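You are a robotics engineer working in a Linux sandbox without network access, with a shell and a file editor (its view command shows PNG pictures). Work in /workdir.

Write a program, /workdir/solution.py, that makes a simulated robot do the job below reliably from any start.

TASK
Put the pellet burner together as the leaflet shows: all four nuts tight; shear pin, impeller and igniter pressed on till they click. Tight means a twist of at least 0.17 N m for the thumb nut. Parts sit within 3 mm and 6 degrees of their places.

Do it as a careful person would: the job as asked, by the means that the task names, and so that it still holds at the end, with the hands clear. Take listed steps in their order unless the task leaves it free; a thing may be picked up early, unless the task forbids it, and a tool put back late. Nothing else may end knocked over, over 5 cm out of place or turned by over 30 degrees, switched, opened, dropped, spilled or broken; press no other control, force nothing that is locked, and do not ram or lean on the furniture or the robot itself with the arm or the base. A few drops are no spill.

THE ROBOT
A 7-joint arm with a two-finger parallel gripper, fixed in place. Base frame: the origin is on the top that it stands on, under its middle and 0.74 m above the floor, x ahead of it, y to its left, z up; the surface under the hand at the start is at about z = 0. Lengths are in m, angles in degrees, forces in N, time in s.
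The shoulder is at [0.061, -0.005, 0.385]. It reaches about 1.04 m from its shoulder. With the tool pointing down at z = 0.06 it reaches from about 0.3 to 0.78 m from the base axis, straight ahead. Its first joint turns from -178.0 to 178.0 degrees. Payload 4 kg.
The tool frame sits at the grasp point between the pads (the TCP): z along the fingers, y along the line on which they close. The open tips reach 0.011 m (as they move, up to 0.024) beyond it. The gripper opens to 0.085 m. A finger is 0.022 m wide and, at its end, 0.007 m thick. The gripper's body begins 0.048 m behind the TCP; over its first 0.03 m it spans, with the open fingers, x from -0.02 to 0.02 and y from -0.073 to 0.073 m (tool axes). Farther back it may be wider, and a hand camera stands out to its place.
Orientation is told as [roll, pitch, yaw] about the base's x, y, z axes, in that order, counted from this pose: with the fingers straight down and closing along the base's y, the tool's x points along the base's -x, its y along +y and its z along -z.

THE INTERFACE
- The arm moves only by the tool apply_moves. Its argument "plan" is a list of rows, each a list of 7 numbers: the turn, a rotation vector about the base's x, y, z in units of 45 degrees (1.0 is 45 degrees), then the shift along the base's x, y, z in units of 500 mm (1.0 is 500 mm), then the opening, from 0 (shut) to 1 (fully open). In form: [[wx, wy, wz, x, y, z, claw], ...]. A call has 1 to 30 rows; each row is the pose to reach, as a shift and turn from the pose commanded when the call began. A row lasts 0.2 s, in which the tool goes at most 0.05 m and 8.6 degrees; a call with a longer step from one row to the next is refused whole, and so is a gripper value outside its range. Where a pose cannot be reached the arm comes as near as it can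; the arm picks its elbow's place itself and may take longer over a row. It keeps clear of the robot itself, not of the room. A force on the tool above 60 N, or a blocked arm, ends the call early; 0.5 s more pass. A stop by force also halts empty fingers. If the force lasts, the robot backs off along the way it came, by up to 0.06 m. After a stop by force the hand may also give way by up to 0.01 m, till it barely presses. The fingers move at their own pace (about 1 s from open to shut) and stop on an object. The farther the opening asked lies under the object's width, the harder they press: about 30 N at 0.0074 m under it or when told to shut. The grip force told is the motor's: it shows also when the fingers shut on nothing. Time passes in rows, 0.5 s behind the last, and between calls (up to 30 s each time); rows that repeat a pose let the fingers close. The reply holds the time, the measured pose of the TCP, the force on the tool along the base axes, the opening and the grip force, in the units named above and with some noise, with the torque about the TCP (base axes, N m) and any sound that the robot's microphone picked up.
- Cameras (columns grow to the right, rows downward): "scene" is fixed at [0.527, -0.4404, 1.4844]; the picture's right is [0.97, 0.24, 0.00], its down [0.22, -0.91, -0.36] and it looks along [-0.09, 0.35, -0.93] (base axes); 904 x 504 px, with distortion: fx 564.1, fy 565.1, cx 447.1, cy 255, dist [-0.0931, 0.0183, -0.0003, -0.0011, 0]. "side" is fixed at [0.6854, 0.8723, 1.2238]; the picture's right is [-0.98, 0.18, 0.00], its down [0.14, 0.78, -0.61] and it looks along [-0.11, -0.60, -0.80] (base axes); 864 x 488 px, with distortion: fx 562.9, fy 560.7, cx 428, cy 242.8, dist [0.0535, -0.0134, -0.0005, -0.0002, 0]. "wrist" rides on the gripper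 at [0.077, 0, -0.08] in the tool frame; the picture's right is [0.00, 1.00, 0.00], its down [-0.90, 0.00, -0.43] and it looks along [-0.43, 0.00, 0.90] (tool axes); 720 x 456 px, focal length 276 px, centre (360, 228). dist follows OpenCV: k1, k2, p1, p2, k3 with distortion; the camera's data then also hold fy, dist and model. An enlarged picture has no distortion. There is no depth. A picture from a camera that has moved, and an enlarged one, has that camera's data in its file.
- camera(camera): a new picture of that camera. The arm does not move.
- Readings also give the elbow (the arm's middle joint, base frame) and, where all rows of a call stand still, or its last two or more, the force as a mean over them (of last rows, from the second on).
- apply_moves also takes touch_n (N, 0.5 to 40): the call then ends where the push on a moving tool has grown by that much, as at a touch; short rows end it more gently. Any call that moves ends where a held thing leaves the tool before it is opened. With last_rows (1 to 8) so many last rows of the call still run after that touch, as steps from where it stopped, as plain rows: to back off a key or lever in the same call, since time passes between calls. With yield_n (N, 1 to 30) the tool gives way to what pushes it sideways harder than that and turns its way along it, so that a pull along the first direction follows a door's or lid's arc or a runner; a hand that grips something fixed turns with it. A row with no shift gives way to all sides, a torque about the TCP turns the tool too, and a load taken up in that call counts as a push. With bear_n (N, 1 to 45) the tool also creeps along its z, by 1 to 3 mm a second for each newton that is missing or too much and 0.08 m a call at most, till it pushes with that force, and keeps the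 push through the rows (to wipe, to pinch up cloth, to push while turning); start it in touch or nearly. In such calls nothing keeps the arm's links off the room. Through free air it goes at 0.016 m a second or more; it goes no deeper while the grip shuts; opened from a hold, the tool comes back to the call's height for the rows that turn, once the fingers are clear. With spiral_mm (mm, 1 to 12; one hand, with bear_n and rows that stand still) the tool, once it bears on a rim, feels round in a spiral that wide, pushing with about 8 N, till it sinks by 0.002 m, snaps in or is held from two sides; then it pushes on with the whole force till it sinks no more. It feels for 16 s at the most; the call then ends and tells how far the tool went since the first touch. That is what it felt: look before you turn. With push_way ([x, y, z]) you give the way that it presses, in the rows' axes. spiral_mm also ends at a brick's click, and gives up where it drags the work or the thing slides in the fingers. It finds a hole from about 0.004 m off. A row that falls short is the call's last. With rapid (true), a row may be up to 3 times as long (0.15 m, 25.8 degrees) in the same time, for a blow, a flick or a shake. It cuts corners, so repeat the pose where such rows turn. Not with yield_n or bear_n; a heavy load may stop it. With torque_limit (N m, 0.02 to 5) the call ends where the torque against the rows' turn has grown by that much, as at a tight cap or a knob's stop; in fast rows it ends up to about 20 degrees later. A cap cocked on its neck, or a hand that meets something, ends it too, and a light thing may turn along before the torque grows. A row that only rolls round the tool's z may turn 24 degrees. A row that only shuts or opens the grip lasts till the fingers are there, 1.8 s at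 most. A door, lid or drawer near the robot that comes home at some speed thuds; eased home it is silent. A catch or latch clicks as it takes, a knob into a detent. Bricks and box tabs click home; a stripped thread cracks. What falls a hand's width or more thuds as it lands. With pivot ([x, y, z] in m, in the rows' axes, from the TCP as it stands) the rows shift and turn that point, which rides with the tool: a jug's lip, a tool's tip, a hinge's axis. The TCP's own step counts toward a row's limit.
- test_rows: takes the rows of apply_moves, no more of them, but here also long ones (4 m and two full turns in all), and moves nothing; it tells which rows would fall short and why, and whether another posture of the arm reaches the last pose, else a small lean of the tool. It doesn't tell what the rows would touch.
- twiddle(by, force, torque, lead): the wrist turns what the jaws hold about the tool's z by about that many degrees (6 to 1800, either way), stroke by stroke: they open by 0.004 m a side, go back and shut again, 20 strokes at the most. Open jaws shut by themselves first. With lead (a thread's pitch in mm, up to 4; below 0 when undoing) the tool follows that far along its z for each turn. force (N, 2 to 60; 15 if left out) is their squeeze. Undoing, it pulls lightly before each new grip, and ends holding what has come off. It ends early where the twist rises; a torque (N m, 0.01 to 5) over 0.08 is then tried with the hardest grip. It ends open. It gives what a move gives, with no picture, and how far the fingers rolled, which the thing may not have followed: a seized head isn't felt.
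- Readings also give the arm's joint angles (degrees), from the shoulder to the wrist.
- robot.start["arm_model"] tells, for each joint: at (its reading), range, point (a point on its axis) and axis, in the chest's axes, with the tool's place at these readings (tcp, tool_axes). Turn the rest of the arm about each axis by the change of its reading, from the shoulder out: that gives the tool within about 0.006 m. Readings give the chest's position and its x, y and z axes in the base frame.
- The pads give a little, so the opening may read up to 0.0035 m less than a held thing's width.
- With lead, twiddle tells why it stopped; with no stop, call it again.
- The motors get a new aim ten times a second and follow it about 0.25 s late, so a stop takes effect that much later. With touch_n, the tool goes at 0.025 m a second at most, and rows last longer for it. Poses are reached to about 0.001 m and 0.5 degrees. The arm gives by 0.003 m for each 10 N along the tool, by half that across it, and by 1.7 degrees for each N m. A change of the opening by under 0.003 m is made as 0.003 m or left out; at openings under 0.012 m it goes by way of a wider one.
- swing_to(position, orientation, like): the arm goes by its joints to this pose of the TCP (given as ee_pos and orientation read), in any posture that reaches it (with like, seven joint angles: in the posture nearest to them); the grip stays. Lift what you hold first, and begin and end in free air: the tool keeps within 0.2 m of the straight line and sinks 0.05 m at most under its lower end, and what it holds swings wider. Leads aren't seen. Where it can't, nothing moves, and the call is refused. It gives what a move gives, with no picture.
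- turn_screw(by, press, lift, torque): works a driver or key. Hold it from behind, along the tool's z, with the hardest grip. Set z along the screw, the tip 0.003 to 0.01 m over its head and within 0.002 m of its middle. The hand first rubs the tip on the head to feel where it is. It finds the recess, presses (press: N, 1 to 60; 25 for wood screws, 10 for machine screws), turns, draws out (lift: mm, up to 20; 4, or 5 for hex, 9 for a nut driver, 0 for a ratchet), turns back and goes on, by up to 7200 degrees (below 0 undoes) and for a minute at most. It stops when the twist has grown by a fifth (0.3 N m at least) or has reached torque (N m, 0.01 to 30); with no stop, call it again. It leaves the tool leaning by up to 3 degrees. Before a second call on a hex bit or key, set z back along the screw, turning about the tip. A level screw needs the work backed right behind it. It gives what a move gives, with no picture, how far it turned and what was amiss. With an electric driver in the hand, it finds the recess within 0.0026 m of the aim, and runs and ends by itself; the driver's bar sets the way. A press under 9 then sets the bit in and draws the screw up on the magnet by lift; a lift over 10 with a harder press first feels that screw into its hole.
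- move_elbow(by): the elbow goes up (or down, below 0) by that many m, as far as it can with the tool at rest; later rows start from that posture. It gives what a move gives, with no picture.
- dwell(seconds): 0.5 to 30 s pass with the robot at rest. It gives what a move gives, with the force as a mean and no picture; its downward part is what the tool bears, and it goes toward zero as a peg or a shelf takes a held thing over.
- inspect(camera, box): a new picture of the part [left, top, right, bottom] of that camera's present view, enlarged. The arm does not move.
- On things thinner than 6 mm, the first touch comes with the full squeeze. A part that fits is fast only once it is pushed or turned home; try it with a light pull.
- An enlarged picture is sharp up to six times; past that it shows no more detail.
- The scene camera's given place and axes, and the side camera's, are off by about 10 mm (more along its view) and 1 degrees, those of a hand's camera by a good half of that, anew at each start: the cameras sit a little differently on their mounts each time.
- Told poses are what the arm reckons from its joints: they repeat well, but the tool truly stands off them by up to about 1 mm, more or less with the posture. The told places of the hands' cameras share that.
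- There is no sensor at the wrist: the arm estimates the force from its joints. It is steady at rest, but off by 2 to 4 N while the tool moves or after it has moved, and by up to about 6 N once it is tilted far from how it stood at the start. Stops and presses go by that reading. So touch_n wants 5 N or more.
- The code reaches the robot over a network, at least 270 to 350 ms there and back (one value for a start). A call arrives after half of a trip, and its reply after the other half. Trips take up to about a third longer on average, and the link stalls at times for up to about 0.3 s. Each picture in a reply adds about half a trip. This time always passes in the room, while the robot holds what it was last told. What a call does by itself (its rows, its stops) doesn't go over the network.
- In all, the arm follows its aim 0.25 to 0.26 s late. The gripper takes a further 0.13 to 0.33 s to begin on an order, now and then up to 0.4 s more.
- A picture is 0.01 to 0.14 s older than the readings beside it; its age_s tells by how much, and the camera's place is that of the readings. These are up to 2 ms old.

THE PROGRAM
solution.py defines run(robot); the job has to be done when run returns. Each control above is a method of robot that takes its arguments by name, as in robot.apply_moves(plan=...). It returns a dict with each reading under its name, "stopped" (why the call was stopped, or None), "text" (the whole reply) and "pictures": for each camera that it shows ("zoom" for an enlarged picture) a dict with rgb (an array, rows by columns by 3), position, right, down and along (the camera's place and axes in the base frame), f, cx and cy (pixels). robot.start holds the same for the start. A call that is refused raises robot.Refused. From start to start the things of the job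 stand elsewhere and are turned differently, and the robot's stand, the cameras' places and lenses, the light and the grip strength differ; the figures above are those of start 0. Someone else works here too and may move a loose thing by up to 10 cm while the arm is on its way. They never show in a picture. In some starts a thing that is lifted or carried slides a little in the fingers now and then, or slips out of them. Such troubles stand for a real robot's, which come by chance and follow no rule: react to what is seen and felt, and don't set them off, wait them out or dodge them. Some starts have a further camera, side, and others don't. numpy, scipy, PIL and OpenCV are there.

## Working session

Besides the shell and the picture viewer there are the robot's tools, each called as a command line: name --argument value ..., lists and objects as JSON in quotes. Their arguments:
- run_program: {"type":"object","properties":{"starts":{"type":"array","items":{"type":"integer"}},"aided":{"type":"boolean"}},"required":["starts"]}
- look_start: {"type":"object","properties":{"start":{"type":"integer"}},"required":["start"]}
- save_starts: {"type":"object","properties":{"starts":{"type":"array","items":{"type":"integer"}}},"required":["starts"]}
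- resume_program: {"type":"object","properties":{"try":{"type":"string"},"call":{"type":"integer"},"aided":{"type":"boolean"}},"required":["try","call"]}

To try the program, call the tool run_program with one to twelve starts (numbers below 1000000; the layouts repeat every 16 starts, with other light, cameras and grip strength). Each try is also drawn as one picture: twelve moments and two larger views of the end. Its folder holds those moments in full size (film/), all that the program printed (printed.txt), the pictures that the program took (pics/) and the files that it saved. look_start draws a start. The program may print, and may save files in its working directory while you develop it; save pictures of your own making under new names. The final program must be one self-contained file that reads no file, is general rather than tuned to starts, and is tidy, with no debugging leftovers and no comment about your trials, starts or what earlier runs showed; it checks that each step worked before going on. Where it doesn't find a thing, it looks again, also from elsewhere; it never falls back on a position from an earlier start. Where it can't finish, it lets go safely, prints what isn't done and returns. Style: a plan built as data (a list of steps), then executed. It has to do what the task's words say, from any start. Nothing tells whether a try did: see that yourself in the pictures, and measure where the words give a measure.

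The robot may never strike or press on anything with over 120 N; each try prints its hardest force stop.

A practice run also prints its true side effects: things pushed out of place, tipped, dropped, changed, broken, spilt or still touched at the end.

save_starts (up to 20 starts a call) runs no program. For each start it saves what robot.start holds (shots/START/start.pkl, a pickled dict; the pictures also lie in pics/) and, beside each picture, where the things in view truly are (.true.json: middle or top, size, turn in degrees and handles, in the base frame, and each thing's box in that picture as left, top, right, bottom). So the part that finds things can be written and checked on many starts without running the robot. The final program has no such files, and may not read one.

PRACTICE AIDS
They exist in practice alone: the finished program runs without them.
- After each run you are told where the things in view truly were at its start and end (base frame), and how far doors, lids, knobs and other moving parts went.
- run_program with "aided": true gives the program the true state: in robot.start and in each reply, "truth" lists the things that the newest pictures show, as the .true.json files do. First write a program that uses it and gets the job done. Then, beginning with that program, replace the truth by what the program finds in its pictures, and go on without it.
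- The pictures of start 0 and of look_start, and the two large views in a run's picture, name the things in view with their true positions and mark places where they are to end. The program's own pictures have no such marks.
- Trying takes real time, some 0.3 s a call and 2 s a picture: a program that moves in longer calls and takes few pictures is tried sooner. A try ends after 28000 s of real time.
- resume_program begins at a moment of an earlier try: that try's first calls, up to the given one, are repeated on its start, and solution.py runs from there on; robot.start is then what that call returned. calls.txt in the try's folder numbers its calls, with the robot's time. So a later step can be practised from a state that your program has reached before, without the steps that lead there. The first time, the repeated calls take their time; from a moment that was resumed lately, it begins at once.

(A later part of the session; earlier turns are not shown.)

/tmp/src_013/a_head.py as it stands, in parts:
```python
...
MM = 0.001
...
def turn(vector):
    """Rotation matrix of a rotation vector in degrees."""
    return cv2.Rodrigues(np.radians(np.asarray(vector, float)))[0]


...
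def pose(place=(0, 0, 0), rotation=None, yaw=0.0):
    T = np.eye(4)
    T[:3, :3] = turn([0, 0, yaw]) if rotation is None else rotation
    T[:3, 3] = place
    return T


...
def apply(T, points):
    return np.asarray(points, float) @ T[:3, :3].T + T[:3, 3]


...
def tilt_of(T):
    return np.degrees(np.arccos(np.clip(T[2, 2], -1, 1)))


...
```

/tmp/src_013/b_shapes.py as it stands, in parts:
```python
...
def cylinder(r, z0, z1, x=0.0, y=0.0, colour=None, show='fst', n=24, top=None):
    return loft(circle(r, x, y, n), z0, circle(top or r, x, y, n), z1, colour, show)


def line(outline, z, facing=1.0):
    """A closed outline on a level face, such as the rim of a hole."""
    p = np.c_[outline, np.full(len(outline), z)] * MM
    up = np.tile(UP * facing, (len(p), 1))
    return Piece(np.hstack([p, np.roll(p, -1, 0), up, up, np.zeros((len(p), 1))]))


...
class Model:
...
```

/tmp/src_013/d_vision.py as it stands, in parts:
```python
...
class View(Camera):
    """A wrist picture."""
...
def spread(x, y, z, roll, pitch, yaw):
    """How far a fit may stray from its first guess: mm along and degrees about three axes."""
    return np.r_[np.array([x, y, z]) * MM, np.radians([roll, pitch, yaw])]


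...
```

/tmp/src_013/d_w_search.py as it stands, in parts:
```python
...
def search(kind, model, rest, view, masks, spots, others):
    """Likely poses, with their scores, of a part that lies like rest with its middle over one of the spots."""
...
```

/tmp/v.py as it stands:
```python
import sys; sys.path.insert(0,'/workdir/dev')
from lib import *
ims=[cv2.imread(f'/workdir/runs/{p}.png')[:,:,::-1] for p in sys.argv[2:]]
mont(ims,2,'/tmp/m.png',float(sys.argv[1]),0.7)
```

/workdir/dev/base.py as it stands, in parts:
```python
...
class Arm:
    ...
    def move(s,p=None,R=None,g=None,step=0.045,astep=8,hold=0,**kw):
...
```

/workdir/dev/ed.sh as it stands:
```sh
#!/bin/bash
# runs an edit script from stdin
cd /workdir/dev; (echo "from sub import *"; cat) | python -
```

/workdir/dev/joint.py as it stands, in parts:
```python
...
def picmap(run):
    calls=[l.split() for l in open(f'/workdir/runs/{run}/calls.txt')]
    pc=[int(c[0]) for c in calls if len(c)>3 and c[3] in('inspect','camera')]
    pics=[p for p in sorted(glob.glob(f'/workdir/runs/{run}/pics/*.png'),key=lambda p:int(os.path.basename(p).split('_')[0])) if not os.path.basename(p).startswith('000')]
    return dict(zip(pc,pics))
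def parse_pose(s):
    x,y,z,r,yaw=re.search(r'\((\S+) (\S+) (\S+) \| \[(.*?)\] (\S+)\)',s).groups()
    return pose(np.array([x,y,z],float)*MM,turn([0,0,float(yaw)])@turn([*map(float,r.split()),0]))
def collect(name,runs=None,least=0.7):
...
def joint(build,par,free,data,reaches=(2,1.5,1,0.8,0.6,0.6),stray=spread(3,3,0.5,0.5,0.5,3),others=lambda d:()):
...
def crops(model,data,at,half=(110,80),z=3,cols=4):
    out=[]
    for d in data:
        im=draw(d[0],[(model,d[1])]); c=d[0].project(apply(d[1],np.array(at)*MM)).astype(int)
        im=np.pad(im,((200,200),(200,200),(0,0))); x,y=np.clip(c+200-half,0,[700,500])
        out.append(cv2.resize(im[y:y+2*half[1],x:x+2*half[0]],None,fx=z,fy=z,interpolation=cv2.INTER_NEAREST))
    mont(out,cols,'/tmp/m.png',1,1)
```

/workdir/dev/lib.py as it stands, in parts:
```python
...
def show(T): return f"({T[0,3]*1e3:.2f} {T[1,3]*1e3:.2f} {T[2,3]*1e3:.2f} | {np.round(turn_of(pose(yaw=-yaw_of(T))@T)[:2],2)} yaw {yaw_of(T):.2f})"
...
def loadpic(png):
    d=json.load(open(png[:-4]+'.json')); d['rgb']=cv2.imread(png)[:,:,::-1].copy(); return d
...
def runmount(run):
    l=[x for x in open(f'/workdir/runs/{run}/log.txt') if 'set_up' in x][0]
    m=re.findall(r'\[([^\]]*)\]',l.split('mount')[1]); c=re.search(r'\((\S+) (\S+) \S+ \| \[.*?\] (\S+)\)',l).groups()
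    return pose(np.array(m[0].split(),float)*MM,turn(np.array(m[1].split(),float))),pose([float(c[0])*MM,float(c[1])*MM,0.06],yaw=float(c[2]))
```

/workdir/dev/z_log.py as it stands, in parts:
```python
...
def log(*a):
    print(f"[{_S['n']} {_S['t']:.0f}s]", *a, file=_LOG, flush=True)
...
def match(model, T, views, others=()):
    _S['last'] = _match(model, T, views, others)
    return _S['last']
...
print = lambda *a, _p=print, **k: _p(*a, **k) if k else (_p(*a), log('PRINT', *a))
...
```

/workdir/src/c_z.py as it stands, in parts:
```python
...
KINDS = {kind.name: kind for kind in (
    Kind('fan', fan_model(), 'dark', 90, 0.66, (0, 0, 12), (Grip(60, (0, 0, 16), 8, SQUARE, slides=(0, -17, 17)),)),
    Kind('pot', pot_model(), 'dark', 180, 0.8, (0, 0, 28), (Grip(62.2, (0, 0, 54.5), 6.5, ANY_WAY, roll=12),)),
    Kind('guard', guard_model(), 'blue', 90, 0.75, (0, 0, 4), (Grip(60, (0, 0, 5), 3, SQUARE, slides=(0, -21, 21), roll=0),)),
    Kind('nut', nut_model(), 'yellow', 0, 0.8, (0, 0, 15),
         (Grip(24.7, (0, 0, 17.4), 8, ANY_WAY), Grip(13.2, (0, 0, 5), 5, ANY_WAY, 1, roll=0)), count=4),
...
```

```bash
cd /workdir; cat > /tmp/t2.py <<'E'
import sys; sys.path.insert(0,'/workdir/dev')
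from joint import *
D=collect('pin',least=0.75)
print(len(D),[ (d[2],round(tilt_of(d[1]))) for d in D])
L=[d for d in D if tilt_of(d[1])>45]
crops(KINDS['pin'].model,L[:12],(0,0,15),half=(150,110),z=1.2,cols=4)
E
cd dev; python /tmp/t2.py
```

```text
44 [('011_start0:208:refit', 0), ('011_start0:248:refit', 0), ('011_start0:251:refit', 0), ('011_start10:335:refit', 0), ('011_start10:359:refit', 0), ('011_start10:387:refit', 0), ('011_start10:406:refit', 0), ('011_start10:447:refit', 0), ('011_start10:450:refit', 0), ('013_start0:343:refit', 0), ('013_start0:382:refit', 180), ('013_start0:395:refit', 178), ('013_start0:398:refit', 178), ('013_start0:411:refit', 180), ('013_start0:414:refit', 179), ('013_start0:425:refit', 180), ('013_start0:428:refit', 179), ('013_start0:439:refit', 180), ('013_start0:442:refit', 179), ('014_start0:174:refit', 0), ('014_start0:198:sits', 0), ('014_start0:210:sits', 0), ('014_start3:210:refit', 0), ('014_start3:232:sits', 0), ('014_start3:255:refit', 0), ('014_start3:287:refit', 104), ('014_start3:317:refit', 92), ('014_start3:323:refit', 95), ('014_start3:431:refit', 111), ('014_start3:436:refit', 119), ('014_start3:449:refit', 69), ('014_start3:465:refit', 131), ('014_start3:470:refit', 131), ('014_start5:195:refit', 0), ('014_start5:230:refit', 83), ('014_start5:238:refit', 86), ('014_start5:246:refit', 87), ('014_start5:253:refit', 85), ('014_start5:256:refit', 85), ('014_start5:264:refit', 87), ('014_start5:283:refit', 115), ('014_start5:297:refit', 82), ('014_start5:303:refit', 93), ('014_start5:306:refit', 93)]
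```

View /tmp/m.png

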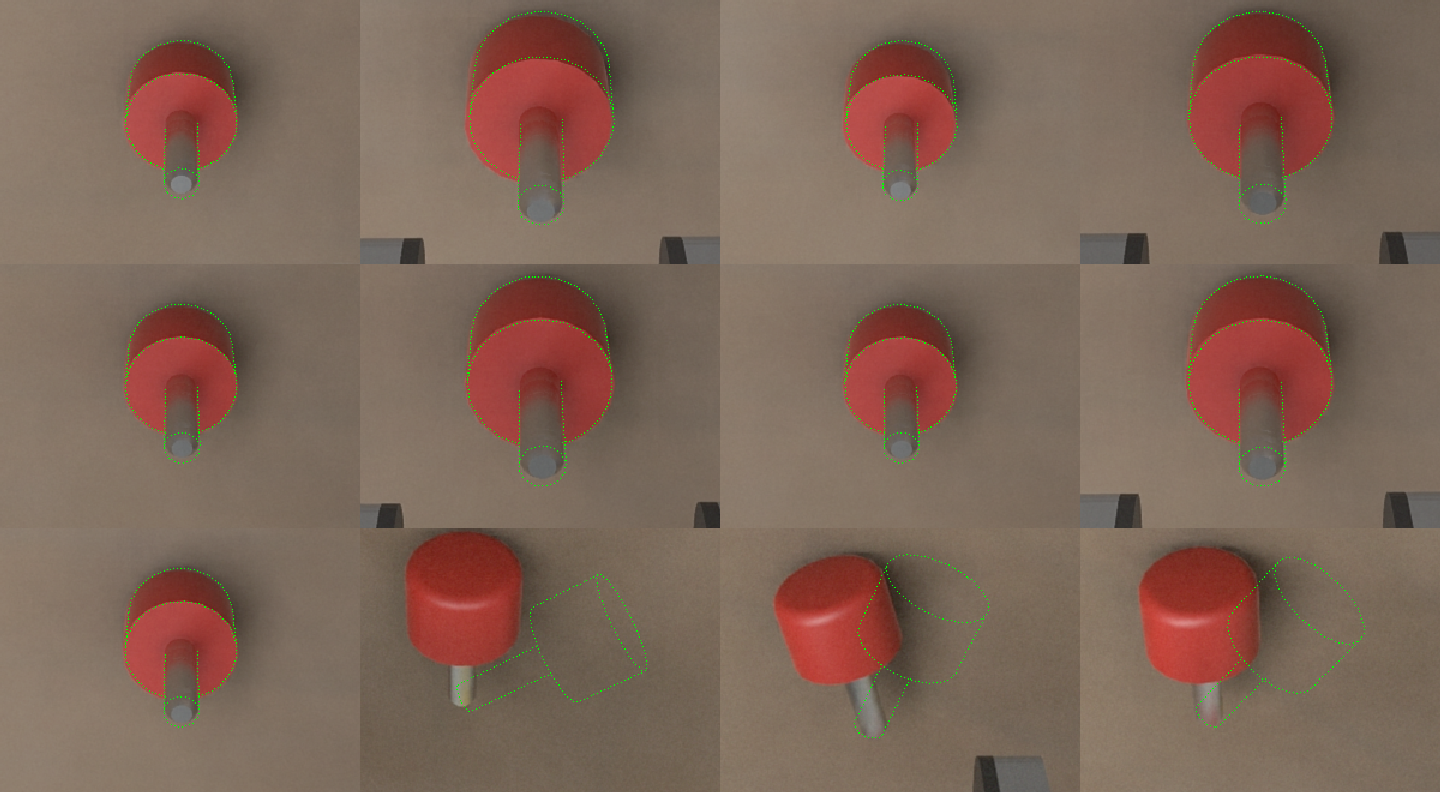

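```bash
cd /workdir; python - <<'E'
import re,glob,numpy as np
for f in sorted(glob.glob('runs/01[0-4]*/log.txt')):
    part='';n=0;out=[];prev=''
    for l in open(f):
        m=re.search(r'== (\w+)',l)
        if m: part=m.group(1)
        if "'touch_n': 16" in l: n+=1
        if '    . ' in l and ('left the tool' in l or 'thud' in l): out.append(f"{part}#{n}@{l.split(']')[0][1:]} z{re.search(r' p .(.*?)\]',l).group(1).split()[2]} {'L' if 'left the tool' in l else ''}{'T' if 'thud' in l else ''}")
        if 'not where it had been' in l: out.append(f'MOVED {part}#{n}')
    print(f[5:16],n,out)
E
sed -n '/\[120 223s/,/\[129 239s/p' runs/014_start5/log.txt | cut -c1-250;  sed -n '/\[124 245s/,/\[136 270s/p' runs/014_start8/log.txt | cut -c1-250
```

```text
010_start0/ 0 []
010_start1/ 0 ['MOVED auger#0', 'auger#0@268 1120s z157. L']
010_start2/ 0 ['nut#0@165 699s z140.4 L']
011_start0/ 0 []
011_start1/ 0 ['MOVED pot#0', 'auger#0@178 327s z200.8 L']
011_start10 0 []
011_start4/ 0 ['auger#0@189 383s z135.5 L']
011_start6/ 0 []
011_start8/ 0 ['MOVED fan#0', 'auger#0@244 514s z131.6 L']
012_start0/ 0 []
012_start1/ 0 []
012_start2/ 0 ['motor#0@122 238s z318.2 LT']
012_start4/ 0 []
012_start6/ 0 []
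012_start8/ 0 []
013_start0/ 25 ['pin#25@451 1674s z236.8 T']
013_start2/ 0 ['MOVED fan#0']
013_start4/ 25 []
013_start6/ 25 ['MOVED nut#3', 'MOVED pin#19', 'pin#25@543 1741s z192.6 LT']
013_start8/ 8 []
013_start9/ 6 ['MOVED nut#4']
014_start0/ 10 ['MOVED spreader#8']
014_start3/ 25 ['MOVED pin#21', 'MOVED pin#23', 'pin#25@492 1108s z33.6 L']
014_start5/ 13 ['auger#4@126 235s z198.5 L', 'pin#10@250 531s z46.9 L', 'pin#11@268 581s z86.3 L']
014_start8/ 19 ['auger#5@133 266s z175.1 LT', 'pin#19@223 470s z394.8 T']
[120 223s] refit auger 1.43 (429.9 -24.9 20.7 | [0.  0.1] -65.0) d[-1.95  0.33  3.77] r[ 0.21  0.23 -0.09] vs-truth [1.28 0.41 0.47] yaw 0 tilt 0 
[121 225s]    . apply_moves 1  p [ 480.7 -104.2   95.6] F [-0. -0.  1.] Mz 0.22 w 40.5 g 0 q [-10  48   0 101   9  40  50]  
[122 228s]    . apply_moves 10 {'touch_n': 6.0} p [ 474.2 -108.    51.4] F [-0. -0.  0.] Mz 0.20 w 40.5 g 0 q [-10  53   0 102   9  34  50]  
[123 230s]    . apply_moves 1  p [ 474.2 -107.9   51.5] F [-0. -0.  0.] Mz 0.20 w 25.7 g 34 q [-10  53   0 102   9  34  50]  mean force: [-0.44, -0.07, 0.2]
[124 233s]    . apply_moves 11 {'touch_n': 16.0} p [ 473.4 -107.7  104.6] F [-0. -0. -2.] Mz -0.08 w 25.7 g 34 q [-10  46   1 102   8  40  52]  
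[125 233s] gauge d[-0.09  0.07 -0.01] r[-0.21  0.48  0.18] m [0.74 0.75] vs-truth [ 0.71 -0.16  0.34] yaw -0 tilt 0 
[126 235s]    . apply_moves 3  p [ 473.8 -107.8  198.5] F [ 1. -1.  0.] Mz 0.00 w 0.0 g 22 q [-11  36   0  99   7  53  53] STOP stopped in row 3: the held thing left the tool; the commanded pose is now the measured one
[126 235s] PRINT auger: a move was stopped: stopped in row 3: the held thing left the tool; the commanded pose is now the measured one
[127 237s]    . apply_moves 1  p [ 473.9 -107.8  198.6] F [ 1. -1.  0.] Mz 0.04 w 36.0 g 0 q [-11  36   0  99   7  53  53]  mean force: [0.59, -0.66, 0.18]
[128 239s]    . apply_moves 3  p [ 480.  -104.7  238.4] F [-1.  0. -1.] Mz 0.00 w 36.0 g 0 q [-11  33  -1  95   7  60  54]  
[129 239s] refit auger 0.18 (429.8 -25.2 167.6 | [0.9 0.1] -65.1) d[0. 0. 0.] r[-0.  0.  0.] vs-truth [ 50.04  20.11 153.49] yaw 19 tilt 16 
[124 245s] refit auger 1.61 (359.9 -136.3 11.7 | [ 1.5 -2.3] 88.0) d[-0.35 -0.06 -0.18] r[ 0.02 -0.71 -0.03] vs-truth [ 0.83 -0.17  1.  ] yaw -0 tilt 2 
[125 247s]    . apply_moves 1  p [378.1 -44.1  90.5] F [0. 1. 0.] Mz 0.07 w 34.4 g 0 q [-10  43  -1 119   0  30  30]  
[126 250s]    . apply_moves 10 {'touch_n': 6.0} p [369.4 -42.   46. ] F [0. 0. 1.] Mz 0.05 w 34.8 g 0 q [-10  50  -1 120   0  22  29]  
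[127 251s]    . apply_moves 1  p [369.2 -41.8  46.1] F [0. 1. 2.] Mz 0.02 w 26.0 g 34 q [-10  49  -1 120   0  22  29]  mean force: [0.33, 0.35, 1.62]
[128 254s]    . apply_moves 11 {'touch_n': 16.0} p [368.9 -42.2  98.9] F [ 0.  1. -2.] Mz -0.14 w 26.0 g 34 q [-10  41  -2 121   0  30  29]  
[129 254s] gauge d[-0.11 -0.2  -0.38] r[-0.12 -0.24  0.14] m [0.66 0.75] vs-truth [ 0.44 -0.58  0.85] yaw -0 tilt 2 
[130 258s]    . apply_moves 11 {'touch_n': 16.0} p [369.4 -42.1 151.9] F [ 0.  0. -2.] Mz -0.27 w 26.0 g 34 q [-11  34  -2 120   0  38  29]  
[131 261s]    . apply_moves 1  p [369.4 -41.3 175.7] F [ 2.  1. -2.] Mz -0.15 w 26.0 g 34 q [-11  30  -2 119   0  43  29]  
[132 264s]    . swing_to   p [330.1 227.7 174.5] F [ 0. -0. -2.] Mz 0.09 w 25.2 g 34 q [ 34  31  -1 116  -8  40  -7]  
[133 266s]    . swing_to   p [196.6 352.9 175.1] F [-1.  1. -0.] Mz -0.02 w 0.0 g 28 q [ 61  32  -1 115 -12  38 -30] STOP heard: thud | stopped: the held thing left the tool; the commanded pose is now the measured one
[133 266s] PRINT auger: a swing was stopped: the held thing left the tool; the commanded pose is now the measured one
[134 268s]    . apply_moves 1  p [199.4 351.7 174.8] F [ 0.  0. -1.] Mz -0.04 w 36.0 g 0 q [ 61  32  -1 115 -12  38 -30]  mean force: [0.51, 0.43, -0.61]
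[135 270s]    . apply_moves 3  p [206.2 350.8 214.2] F [ 0. -1. -1.] Mz -0.25 w 36.0 g 0 q [ 60  27  -1 112 -11  45 -31]  
[136 270s] refit auger 0.18 (191.6 256.9 143.8 | [-0.9 -0.4] 89.7) d[0. 0. 0.] r[-0.  0. -0.] vs-truth [-15.98  35.23 131.28] yaw 49 tilt 15 
```

```bash
cd /workdir; sed -n '186,196p' runs/014_start0/calls.txt | cut -c1-200; grep -n "set_up" runs/014_start0/log.txt; grep -n "sits \(motor\|auger\)" runs/014_start0/log.txt | cut -c1-200; cat dev/base.py | head -40; python - <<'E'
import json,glob
t=json.load(open(sorted(glob.glob('shots/0/pics/*.true.json'))[0]))['things']
for x in t:
    if x['name'] in('shear pin','igniter rod','auger','auger motor','thumb nut','cooling impeller'): print(x)
E
```

```text
186 355.1 s camera
187 356.5 s apply_moves
188 357.5 s apply_moves
189 358.5 s apply_moves
190 359.4 s apply_moves
191 361.1 s apply_moves
192 362.0 s apply_moves
193 363.5 s apply_moves
194 380.9 s apply_moves
195 382.3 s apply_moves
196 383.7 s apply_moves
9:[12 33s] set_up (436.6 16.6 60.0 | [0. 0.] -134.9) mount [-2.09 -5.63  4.18] [-0.14  0.14  0.21] cpu 2
100:[116 208s] check sits motor 1.12 (-146.2 -17.5 0.2 | [-0.1  0.5] 0.0) d[0.41 0.46 0.17] r[ 0.36 -0.26  0.  ] vs-truth [0.06 0.38 0.33] yaw 0 tilt 0 
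124:[138 258s] check sits auger 1.32 (-103.2 -17.9 18.9 | [0.2 0. ] 0.2) d[-0.03  0.7   0.53] r[-0.1  -0.11  0.  ] vs-truth [-0.41 -0.12  1.28] yaw 0 tilt 0 
import numpy as np, cv2, pickle, time
from scipy.spatial.transform import Rotation as Rot
R0=np.diag([-1.,1.,-1.])
def rot_of(o): return Rot.from_euler('xyz',o,degrees=True).as_matrix()@R0
def ori_of(R): return Rot.from_matrix(R@R0.T).as_euler('xyz',degrees=True)
def down(yaw): return rot_of([0,0,yaw])
CAM=np.array([0.077,0,-0.08]); CAX=np.array([[0,1,0],[-0.9021,0,-0.4316],[-0.4316,0,0.9021]]).T
def look_pose(eye,target,up):
    """tool pose with the wrist camera at eye looking at target; up = picture's up"""
    a=np.array(target,float)-eye; a/=np.linalg.norm(a)
    d=-np.array(up,float); d-=a*(a@d); d/=np.linalg.norm(d)
    r=np.cross(d,a)
    R=np.stack([r,d,a],1)@CAX.T
    return np.array(eye)-R@CAM,R
class Arm:
    def __init__(s,robot):
        s.r=robot; s.last=robot.start; s.sync(); s.g=min(1,s.last['grip_width']/0.085)
    def sync(s):
        s.p=np.array(s.last['ee_pos']); s.R=rot_of(s.last['orientation'])
    def move(s,p=None,R=None,g=None,step=0.045,astep=8,hold=0,**kw):
        p=s.p if p is None else np.array(p,float); R=s.R if R is None else R; g=s.g if g is None else g
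        while True:
            d=p-s.p; w=Rot.from_matrix(R@s.R.T).as_rotvec(degrees=True)
            n=max(1,int(np.ceil(max(np.linalg.norm(d)/step,np.linalg.norm(w)/astep))))
            m=min(n,30-hold)
            rows=[list(w*k/n/45)+list(d*k/n/0.5)+[g] for k in range(1,m+1)]
            if m==n: rows+=[rows[-1]]*hold
            s.last=s.r.apply_moves(plan=[[float(v) for v in r] for r in rows],**kw); s.g=g
            if s.last['stopped']:
                print('STOP',s.last['stopped']); s.sync(); return s.last
            s.p=s.p+d*m/n; s.R=Rot.from_rotvec(w*m/n,degrees=True).as_matrix()@s.R
            if m==n: return s.last
    def swing(s,p,R,**kw):
        s.last=s.r.swing_to(position=[float(v) for v in p],orientation=[float(v) for v in ori_of(R)],**kw); s.sync(); return s.last
{'name': 'auger motor', 'centre': [0.64, 0.185, 0.037], 'size': [0.078, 0.092, 0.074], 'yaw': -135.0, 'tilt': 0, 'foot_top_z': [0.0, 0.074], 'box': [528, 232, 562, 266]}
{'name': 'auger', 'centre': [0.547, -0.092, 0.02], 'size': [0.187, 0.028, 0.028], 'yaw': 50.0, 'tilt': 0, 'foot_top_z': [0.006, 0.034], 'box': [458, 314, 517, 357]}
{'name': 'thumb nut', 'centre': [0.336, -0.418, 0.012], 'size': [0.025, 0.025, 0.023], 'yaw': -100.0, 'tilt': 0, 'foot_top_z': [0.0, 0.023], 'box': [371, 433, 380, 444]}
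{'name': 'thumb nut', 'centre': [0.277, -0.334, 0.012], 'size': [0.025, 0.025, 0.023], 'yaw': -35.0, 'tilt': 0, 'foot_top_z': [0.0, 0.023], 'box': [358, 393, 368, 404]}
{'name': 'thumb nut', 'centre': [0.249, -0.075, 0.012], 'size': [0.025, 0.025, 0.023], 'yaw': 116.0, 'tilt': 0, 'foot_top_z': [0.0, 0.023], 'box': [377, 297, 386, 306]}
{'name': 'thumb nut', 'centre': [0.205, -0.429, 0.012], 'size': [0.025, 0.025, 0.023], 'yaw': -177.0, 'tilt': 0, 'foot_top_z': [0.0, 0.023], 'box': [319, 423, 330, 433]}
{'name': 'igniter rod', 'centre': [0.183, -0.236, 0.046], 'size': [0.017, 0.017, 0.076], 'yaw': -116.0, 'tilt': 0, 'foot_top_z': [0.008, 0.084], 'box': [332, 345, 340, 353]}
{'name': 'cooling impeller', 'centre': [0.736, 0.24, 0.011], 'size': [0.052, 0.051, 0.022], 'yaw': 152.0, 'tilt': 0, 'foot_top_z': [0.0, 0.022], 'box': [569, 232, 587, 250]}
{'name': 'shear pin', 'centre': [0.165, -0.272, 0.054], 'size': [0.018, 0.018, 0.031], 'yaw': -116.0, 'tilt': 0, 'foot_top_z': [0.038, 0.069], 'box': [322, 357, 330, 365]}
```

```bash
cd /workdir; cat dev/base.py > solution.py; cat >> solution.py <<'E'
np.set_printoptions(precision=1,suppress=True)
def run(robot):
    a=Arm(robot); a.g=0.0
    p0=a.p.copy(); Z=p0[2]-0.0203
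    ax=np.array([np.cos(np.radians(-134.9)),np.sin(np.radians(-134.9)),0]); ay=np.cross([0,0,1],ax)
    def say(tag):
        r=a.last; d=(np.array(r['ee_pos'])-p0)*1e3
        print(tag,'x %.1f y %.1f h %.1f'%(d@ax,d@ay,(r['ee_pos'][2]-Z)*1e3),np.array(r['force']),'snap' if 'snap' in r['text'] else '', 'STOP' if r['stopped'] else '')
    def to(x,y,h,**k):
        a.move(p0*[1,1,0]+ax*x/1e3+ay*y/1e3+[0,0,Z+h/1e3],**k)
    def pic(): 
        r=robot.inspect(camera='wrist',box=[288,210,432,301])
        print('   ',[(t['name'][:5],t['centre'],t['tilt']) for t in (r['truth']['things'] if isinstance(r['truth'],dict) else r['truth']) if t['name'] in('shear pin','auger','auger motor')])
    pic()
    to(0,0,9,step=0.003); say('in'); pic()
    for h in (7,6,5,4,3,2):
        to(0,0,h,step=0.001,hold=2); say(f'aim {h}')
    pic()
    for x in (1.5,3,-1.5,-3):
        to(0,0,9,step=0.003); to(x,0,9,hold=2); say(f'shift {x}'); pic()
        for h in (6,4.5,3,2):
            to(x,0,h,step=0.001,hold=2); say(f'  aim {h}')
        pic()
E
echo ok
```

```text
ok
```

resume_program --try "014_start0" --call 190 --aided true

```text
start 0: the program ran to its end; ended at 413 s after 42 calls; force stops 0; side effects: wb pin is still touched; picture: runs/015_start0/film.png
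truly, at the start (base frame, m): fire pot middle [0.319, -0.224, 0.03], turned 66.0 degrees; flame spreader middle [-0.031, -0.194, 0.023], turned 45.0 degrees; combustion fan middle [0.441, 0.285, 0.013], turned -157.0 degrees; fan guard middle [0.61, 0.409, 0.004], turned -59.0 degrees; auger motor middle [0.64, 0.185, 0.037], turned -135.0 degrees; nylon bearing middle [0.752, -0.002, 0.014], turned -143.0 degrees; auger middle [0.547, -0.092, 0.02], turned 50.0 degrees; auger cover middle [0.868, 0.065, 0.024], turned 116.0 degrees; pellet funnel middle [0.236, 0.013, 0.023], turned -77.0 degrees; thumb nut middle [0.336, -0.418, 0.012], turned -100.0 degrees; thumb nut middle [0.277, -0.334, 0.012], turned -35.0 degrees; thumb nut middle [0.249, -0.075, 0.012], turned 116.0 degrees; thumb nut middle [0.205, -0.429, 0.012], turned -177.0 degrees; igniter rod middle [0.183, -0.236, 0.046], turned -116.0 degrees; cooling impeller middle [0.736, 0.24, 0.011], turned 152.0 degrees; shear pin middle [0.165, -0.272, 0.054], turned -116.0 degrees
truly, at the end (base frame, m): fire pot middle [0.345, -0.051, 0.045], turned 45.0 degrees; flame spreader middle [-0.031, -0.194, 0.023], turned 45.0 degrees; combustion fan middle [0.441, 0.285, 0.013], turned -157.0 degrees; fan guard middle [0.61, 0.409, 0.004], turned -59.0 degrees; auger motor middle [0.515, 0.119, 0.097], turned -135.0 degrees; nylon bearing middle [0.47, 0.074, 0.074], turned -135.0 degrees; auger middle [0.44, 0.044, 0.078], turned -135.0 degrees; auger cover middle [0.868, 0.065, 0.024], turned 116.0 degrees; pellet funnel middle [0.236, 0.013, 0.023], turned -77.0 degrees; thumb nut middle [0.336, -0.418, 0.012], turned -100.0 degrees; thumb nut middle [0.277, -0.334, 0.012], turned -35.0 degrees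; thumb nut middle [0.249, -0.075, 0.012], turned 116.0 degrees; thumb nut middle [0.205, -0.429, 0.012], turned -177.0 degrees; igniter rod middle [0.183, -0.236, 0.046], turned -116.0 degrees; cooling impeller middle [0.532, 0.127, 0.133], turned 146.0 degrees; shear pin middle [0.499, 0.102, 0.088], turned -1.0 degrees
    [('auger', [0.515, 0.119, 0.097], 0), ('auger', [0.44, 0.044, 0.078], 0), ('shear', [0.497, 0.102, 0.103], 0)]
in x -0.4 y 0.3 h 9.4 [0.  0.  2.7]  
    [('auger', [0.515, 0.119, 0.097], 0), ('auger', [0.44, 0.044, 0.078], 0), ('shear', [0.497, 0.102, 0.093], 0)]
aim 7 x -0.6 y 0.1 h 7.5 [ 0.  -0.4  3.6]  
aim 6 x -0.6 y 0.3 h 6.3 [-0.7 -0.6  3.3]  
aim 5 x -0.6 y 0.3 h 5.4 [-0.9 -0.9  3.6]  
aim 4 x -0.8 y 0.4 h 4.5 [-0.6 -0.9  3. ]  
aim 3 x -0.6 y 0.8 h 4.0 [-0.6 -1.7  5.5]  
aim 2 x -0.6 y 0.8 h 4.0 [-1.  -1.8  7.6]  
    [('auger', [0.515, 0.119, 0.097], 0), ('auger', [0.44, 0.044, 0.078], 0), ('shear', [0.497, 0.101, 0.087], 3)]
shift 1.5 x 1.2 y 0.8 h 8.4 [0.3 0.3 0.5]  
    [('auger', [0.515, 0.118, 0.097], 0), ('auger', [0.439, 0.043, 0.078], 0), ('shear', [0.497, 0.101, 0.092], 3)]
  aim 6 x 1.1 y 0.8 h 7.7 [-1.4 -0.1  5.7]  
  aim 4.5 x 1.1 y 0.8 h 5.7 [-1.7  0.   5.5]  
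  aim 3 x 1.1 y 0.8 h 5.5 [-2.  -0.1  6.6]  
  aim 2 x 1.1 y 0.8 h 5.3 [-2.6 -0.5  8.8]  
    [('auger', [0.514, 0.118, 0.097], 0), ('auger', [0.439, 0.043, 0.078], 0), ('shear', [0.497, 0.1, 0.089], 3)]
shift 3 x 1.6 y 0.7 h 8.9 [1.2 2.2 0.6]  
    [('auger', [0.514, 0.118, 0.097], 0), ('auger', [0.439, 0.043, 0.078], 0), ('shear', [0.496, 0.1, 0.092], 3)]
  aim 6 x 1.6 y 0.8 h 7.5 [0.7 2.5 4.7]  
  aim 4.5 x 1.6 y 0.7 h 6.1 [0.5 2.8 4.6]  
  aim 3 x 1.6 y 0.7 h 5.4 [0.1 2.7 6.1]  
  aim 2 x 1.6 y 0.8 h 5.3 [0.  2.6 7.2]  
    [('auger', [0.514, 0.118, 0.097], 1), ('auger', [0.439, 0.043, 0.078], 0), ('shear', [0.496, 0.1, 0.089], 2)]
shift -1.5 x -0.8 y 0.5 h 8.0 [-2.2 -1.9 -0.8]  
    [('auger', [0.515, 0.12, 0.097], 0), ('auger', [0.439, 0.044, 0.078], 0), ('shear', [0.497, 0.102, 0.091], 4)]
  aim 6 x -1.7 y 0.7 h 7.5 [-3.  -1.3  3.7]  
  aim 4.5 x -1.6 y 0.7 h 6.6 [-2.6 -1.6  3.7]  
  aim 3 x -2.1 y 0.7 h 5.5 [-2.  -1.3  5.2]  
  aim 2 x -2.3 y 0.7 h 5.5 [-2.7 -1.7  7.2]  
    [('auger', [0.515, 0.12, 0.097], 0), ('auger', [0.439, 0.044, 0.078], 0), ('shear', [0.498, 0.102, 0.089], 7)]
shift -3 x -2.4 y 1.1 h 8.1 [-1.  -2.5 -1.1]  
    [('auger', [0.516, 0.119, 0.097], 0), ('auger', [0.44, 0.044, 0.078], 0), ('shear', [0.498, 0.102, 0.091], 8)]
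  aim 6 x -3.0 y 1.1 h 7.6 [-1.9 -2.   3.6]  
  aim 4.5 x -2.5 y 0.9 h 5.9 [-1.5 -2.1  3.3]  
  aim 3 x -3.0 y 1.1 h 4.9 [-2.4 -1.6  8.4]  
  aim 2 x -3.3 y 1.1 h 4.2 [-3.4 -0.2  7. ]  
    [('auger', [0.516, 0.119, 0.097], 0), ('auger', [0.44, 0.044, 0.078], 0), ('shear', [0.499, 0.103, 0.088], 11)]
```

```bash
cd /workdir; ls runs/015_start0/pics | grep png | tail -14; python /tmp/v.py 0.6 $(ls runs/015_start0/pics | grep "zoom.png" | tail -11 | head -6 | sed 's/.png//; s/^/015_start0\/pics\//')
```

```text
223_zoom.png
226_zoom.png
233_zoom.png
236_zoom.png
242_zoom.png
245_zoom.png
250_zoom.png
253_zoom.png
259_zoom.png
262_zoom.png
267_zoom.png
```

View /tmp/m.png

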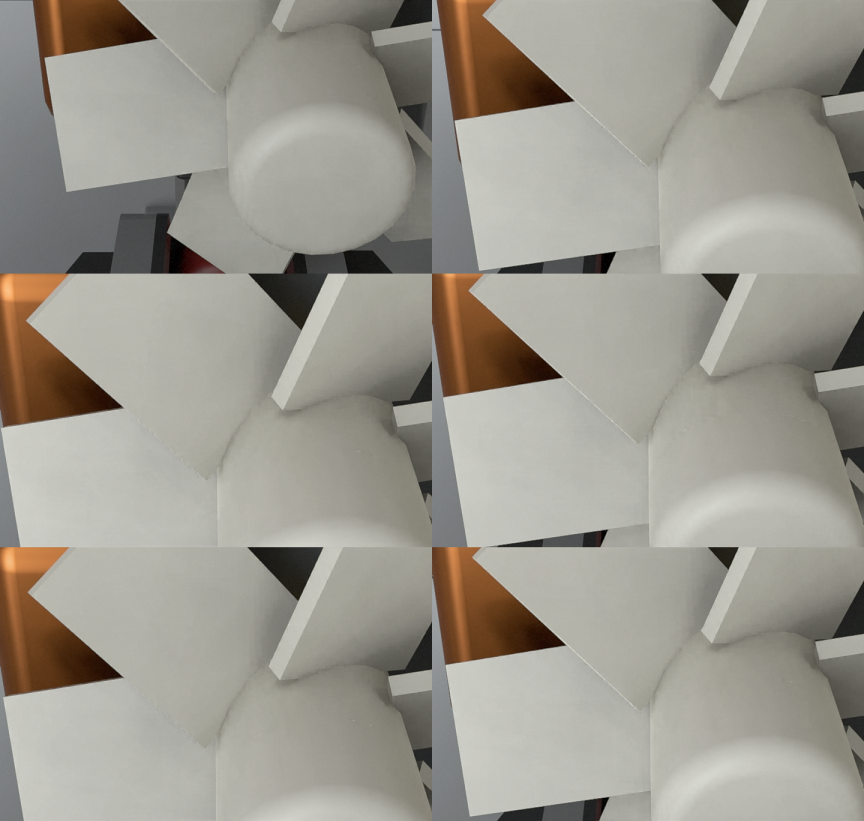

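```bash
cd /workdir; dev/ed.sh <<'E'
sub('src/b_shapes.py','''def line(outline, z, facing=1.0):''','''def rounded(profile, colour=None, show='so'):
    """Cones stacked through (r, z) points, whose joints show as an outline only; show holds for the lowest."""
    cones = [cylinder(r, z0, z1, colour=colour, show='so' if k else show, top=top)
             for k, ((r, z0), (top, z1)) in enumerate(zip(profile, profile[1:]))]
    for cone, above in zip(cones, cones[1:]):
        cone.edges[-24:, 9:12] = above.edges[-24:, 6:9]
    return cones


def fillet(r, z, size):
    """The profile of a rounded upper edge."""
    return [(r - size + size * np.cos(angle), z - size + size * np.sin(angle)) for angle in np.linspace(0, np.pi / 2, 4)]


def line(outline, z, facing=1.0):''')
E
cat > /tmp/t2.py <<'E'
import sys; sys.path.insert(0,'/workdir/dev')
from joint import *
D=[d for d in collect('pin',least=0.9) if tilt_of(d[1])<5 or tilt_of(d[1])>179.3]
D=[d for d in D if '014_start0:198' not in d[2] and '014_start3:232' not in d[2]]
for d in D:
    T=d[1]
    if tilt_of(T)>90:
        # re-derive: upside down on the table
        mid=apply(T,[0,0,0.018]); d[1]=pose([mid[0],mid[1],0.031],turn([180,0,0]))
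    elif 'refit' in d[2]: d[1]=pose([T[0,3],T[1,3],0.038])
# held pins right after the lift
def held(run,n,refit_n,hold_lift):
    mount,ch=runmount(run); pm=picmap(run); L=open(f'/workdir/runs/{run}/log.txt').read().split('\n')
    T=parse_pose([l for l in L if l.startswith(f'[{refit_n} ') and 'refit' in l][0])
    ps=[np.array(re.search(r' p \[(.*?)\]',[l for l in L if l.startswith(f'[{k} ') and '    . ' in l][0]).group(1).split(),float) for k in (n-2,n-1)]
    return [View(loadpic(pm[n]),mount,0.0176),pose(np.r_[T[:2,3],0.038]+(ps[1]-ps[0])*MM),f'{run}:{n}',ch]
H=[held('014_start0',179,174,0),held('014_start3',215,210,0),held('014_start5',200,195,0),held('014_start8',211,206,0)]
def build(p):
    return Model([*rounded([(p['rt'],p['z0']),(p['r'],p['c']),(p['r'],p['h'])],show='fso'),*rounded([(p['R'],p['h']),*fillet(p['R'],p['top'],p['f'])],'red','fso')])
par=dict(rt=1.5,z0=0,r=2.5,c=2,h=18,R=9,top=31,f=1.5)
par=joint(build,par,list(par),D+H,stray=spread(2,2,0.3,0.3,0.3,3))
for d in D+H: print(d[2],show(d[1]),np.round(match(build(par),d[1],[d[0]]),2))
crops(build(par),H+D[:2]+D[-6:],(0,0,15),half=(160,170),z=1.1,cols=4)
E
cd dev; python /tmp/t2.py
```

```text
Traceback (most recent call last):
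  File "/tmp/t2.py", line 17, in <module>
    H=[held('014_start0',179,174,0),held('014_start3',215,210,0),held('014_start5',200,195,0),held('014_start8',211,206,0)]
                                                                                              ~~~~^^^^^^^^^^^^^^^^^^^^^^^^
  File "/tmp/t2.py", line 16, in held
    return [View(loadpic(pm[n]),mount,0.0176),pose(np.r_[T[:2,3],0.038]+(ps[1]-ps[0])*MM),f'{run}:{n}',ch]
                         ~~^^^
KeyError: 211
```

View /tmp/m.png

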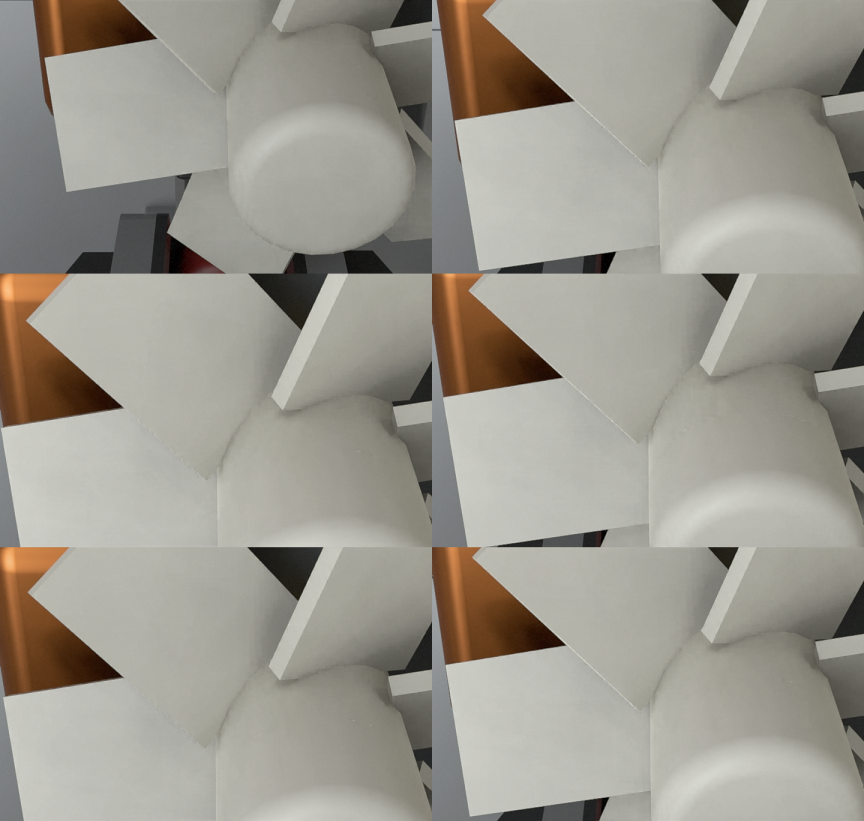

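```bash
cd /workdir; tail -18 runs/014_start8/calls.txt | head -8; ls runs/014_start8/pics | tail -4; sed -i "s/,held('014_start8',211,206,0)//" /tmp/t2.py; cd dev; python /tmp/t2.py
```

```text
207 399.6 s apply_moves
208 401.3 s apply_moves
209 404.4 s apply_moves
210 404.7 s inspect
211 408.6 s apply_moves
212 415.3 s apply_moves
213 422.7 s apply_moves
214 430.1 s apply_moves
241_zoom.json
241_zoom.png
246_zoom.json
246_zoom.png
rt=1.52 z0=-0.13 r=2.41 c=1.34 h=18.01 R=9.03 top=31.19 f=2.26 match 0.669
011_start0:208:refit (165.23 -270.62 37.99 | [ 0.   -0.01] yaw -0.17) [0.89 1.  ]
011_start0:248:refit (422.27 324.46 38.00 | [-0. -0.] yaw -0.00) [0.02 0.65]
011_start0:251:refit (421.54 323.01 38.02 | [ 0. -0.] yaw 0.05) [0.07 1.  ]
011_start10:335:refit (165.65 340.14 37.96 | [-0.03 -0.  ] yaw -0.08) [0.91 1.  ]
011_start10:359:refit (621.24 320.08 38.01 | [-0. -0.] yaw -0.14) [0.11 1.  ]
011_start10:387:refit (622.19 317.64 38.00 | [-0.    0.01] yaw 0.12) [0.22 1.  ]
011_start10:406:refit (620.60 316.96 38.01 | [-0. -0.] yaw -0.03) [0.24 1.  ]
011_start10:447:refit (519.68 497.53 38.02 | [0.01 0.  ] yaw 0.06) [0.08 0.72]
011_start10:450:refit (520.20 498.51 38.01 | [ 0. -0.] yaw 0.02) [0.03 1.  ]
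013_start0:343:refit (165.29 -270.73 38.00 | [ 0.01 -0.  ] yaw -0.24) [0.9 1. ]
013_start0:382:refit (481.06 381.01 31.01 | [179.96  -0.  ] yaw -0.13) [0.94 1.  ]
013_start0:411:refit (380.92 368.15 31.02 | [179.97  -0.  ] yaw 0.02) [0.95 1.  ]
013_start0:414:refit (381.07 368.19 31.00 | [179.97   0.  ] yaw -0.03) [0.96 1.  ]
013_start0:425:refit (380.94 368.98 31.01 | [179.96  -0.  ] yaw -0.01) [0.96 1.  ]
013_start0:428:refit (381.01 368.86 31.00 | [179.97  -0.  ] yaw -0.05) [0.97 1.  ]
013_start0:439:refit (381.43 369.19 31.02 | [179.98  -0.  ] yaw -0.08) [0.93 1.  ]
014_start0:174:refit (165.41 -270.70 38.01 | [-0.  0.] yaw -0.22) [0.89 1.  ]
014_start0:210:sits (497.27 101.21 66.59 | [-0.2  0.2] yaw -5.09) [0.94 1.  ]
014_start3:210:refit (200.49 -621.83 37.94 | [ 0.01 -0.03] yaw 0.16) [0.83 1.  ]
014_start5:195:refit (228.98 -525.94 38.02 | [0.01 0.  ] yaw 0.05) [0.75 1.  ]
014_start0:179 (165.59 -270.43 91.33 | [-0.   -0.03] yaw 0.16) [0.94 0.66]
014_start3:215 (200.76 -621.73 90.68 | [-0.01  0.05] yaw -0.08) [0.95 0.66]
014_start5:200 (229.53 -525.89 91.36 | [ 0.09 -0.04] yaw -0.27) [0.9  0.79]
```

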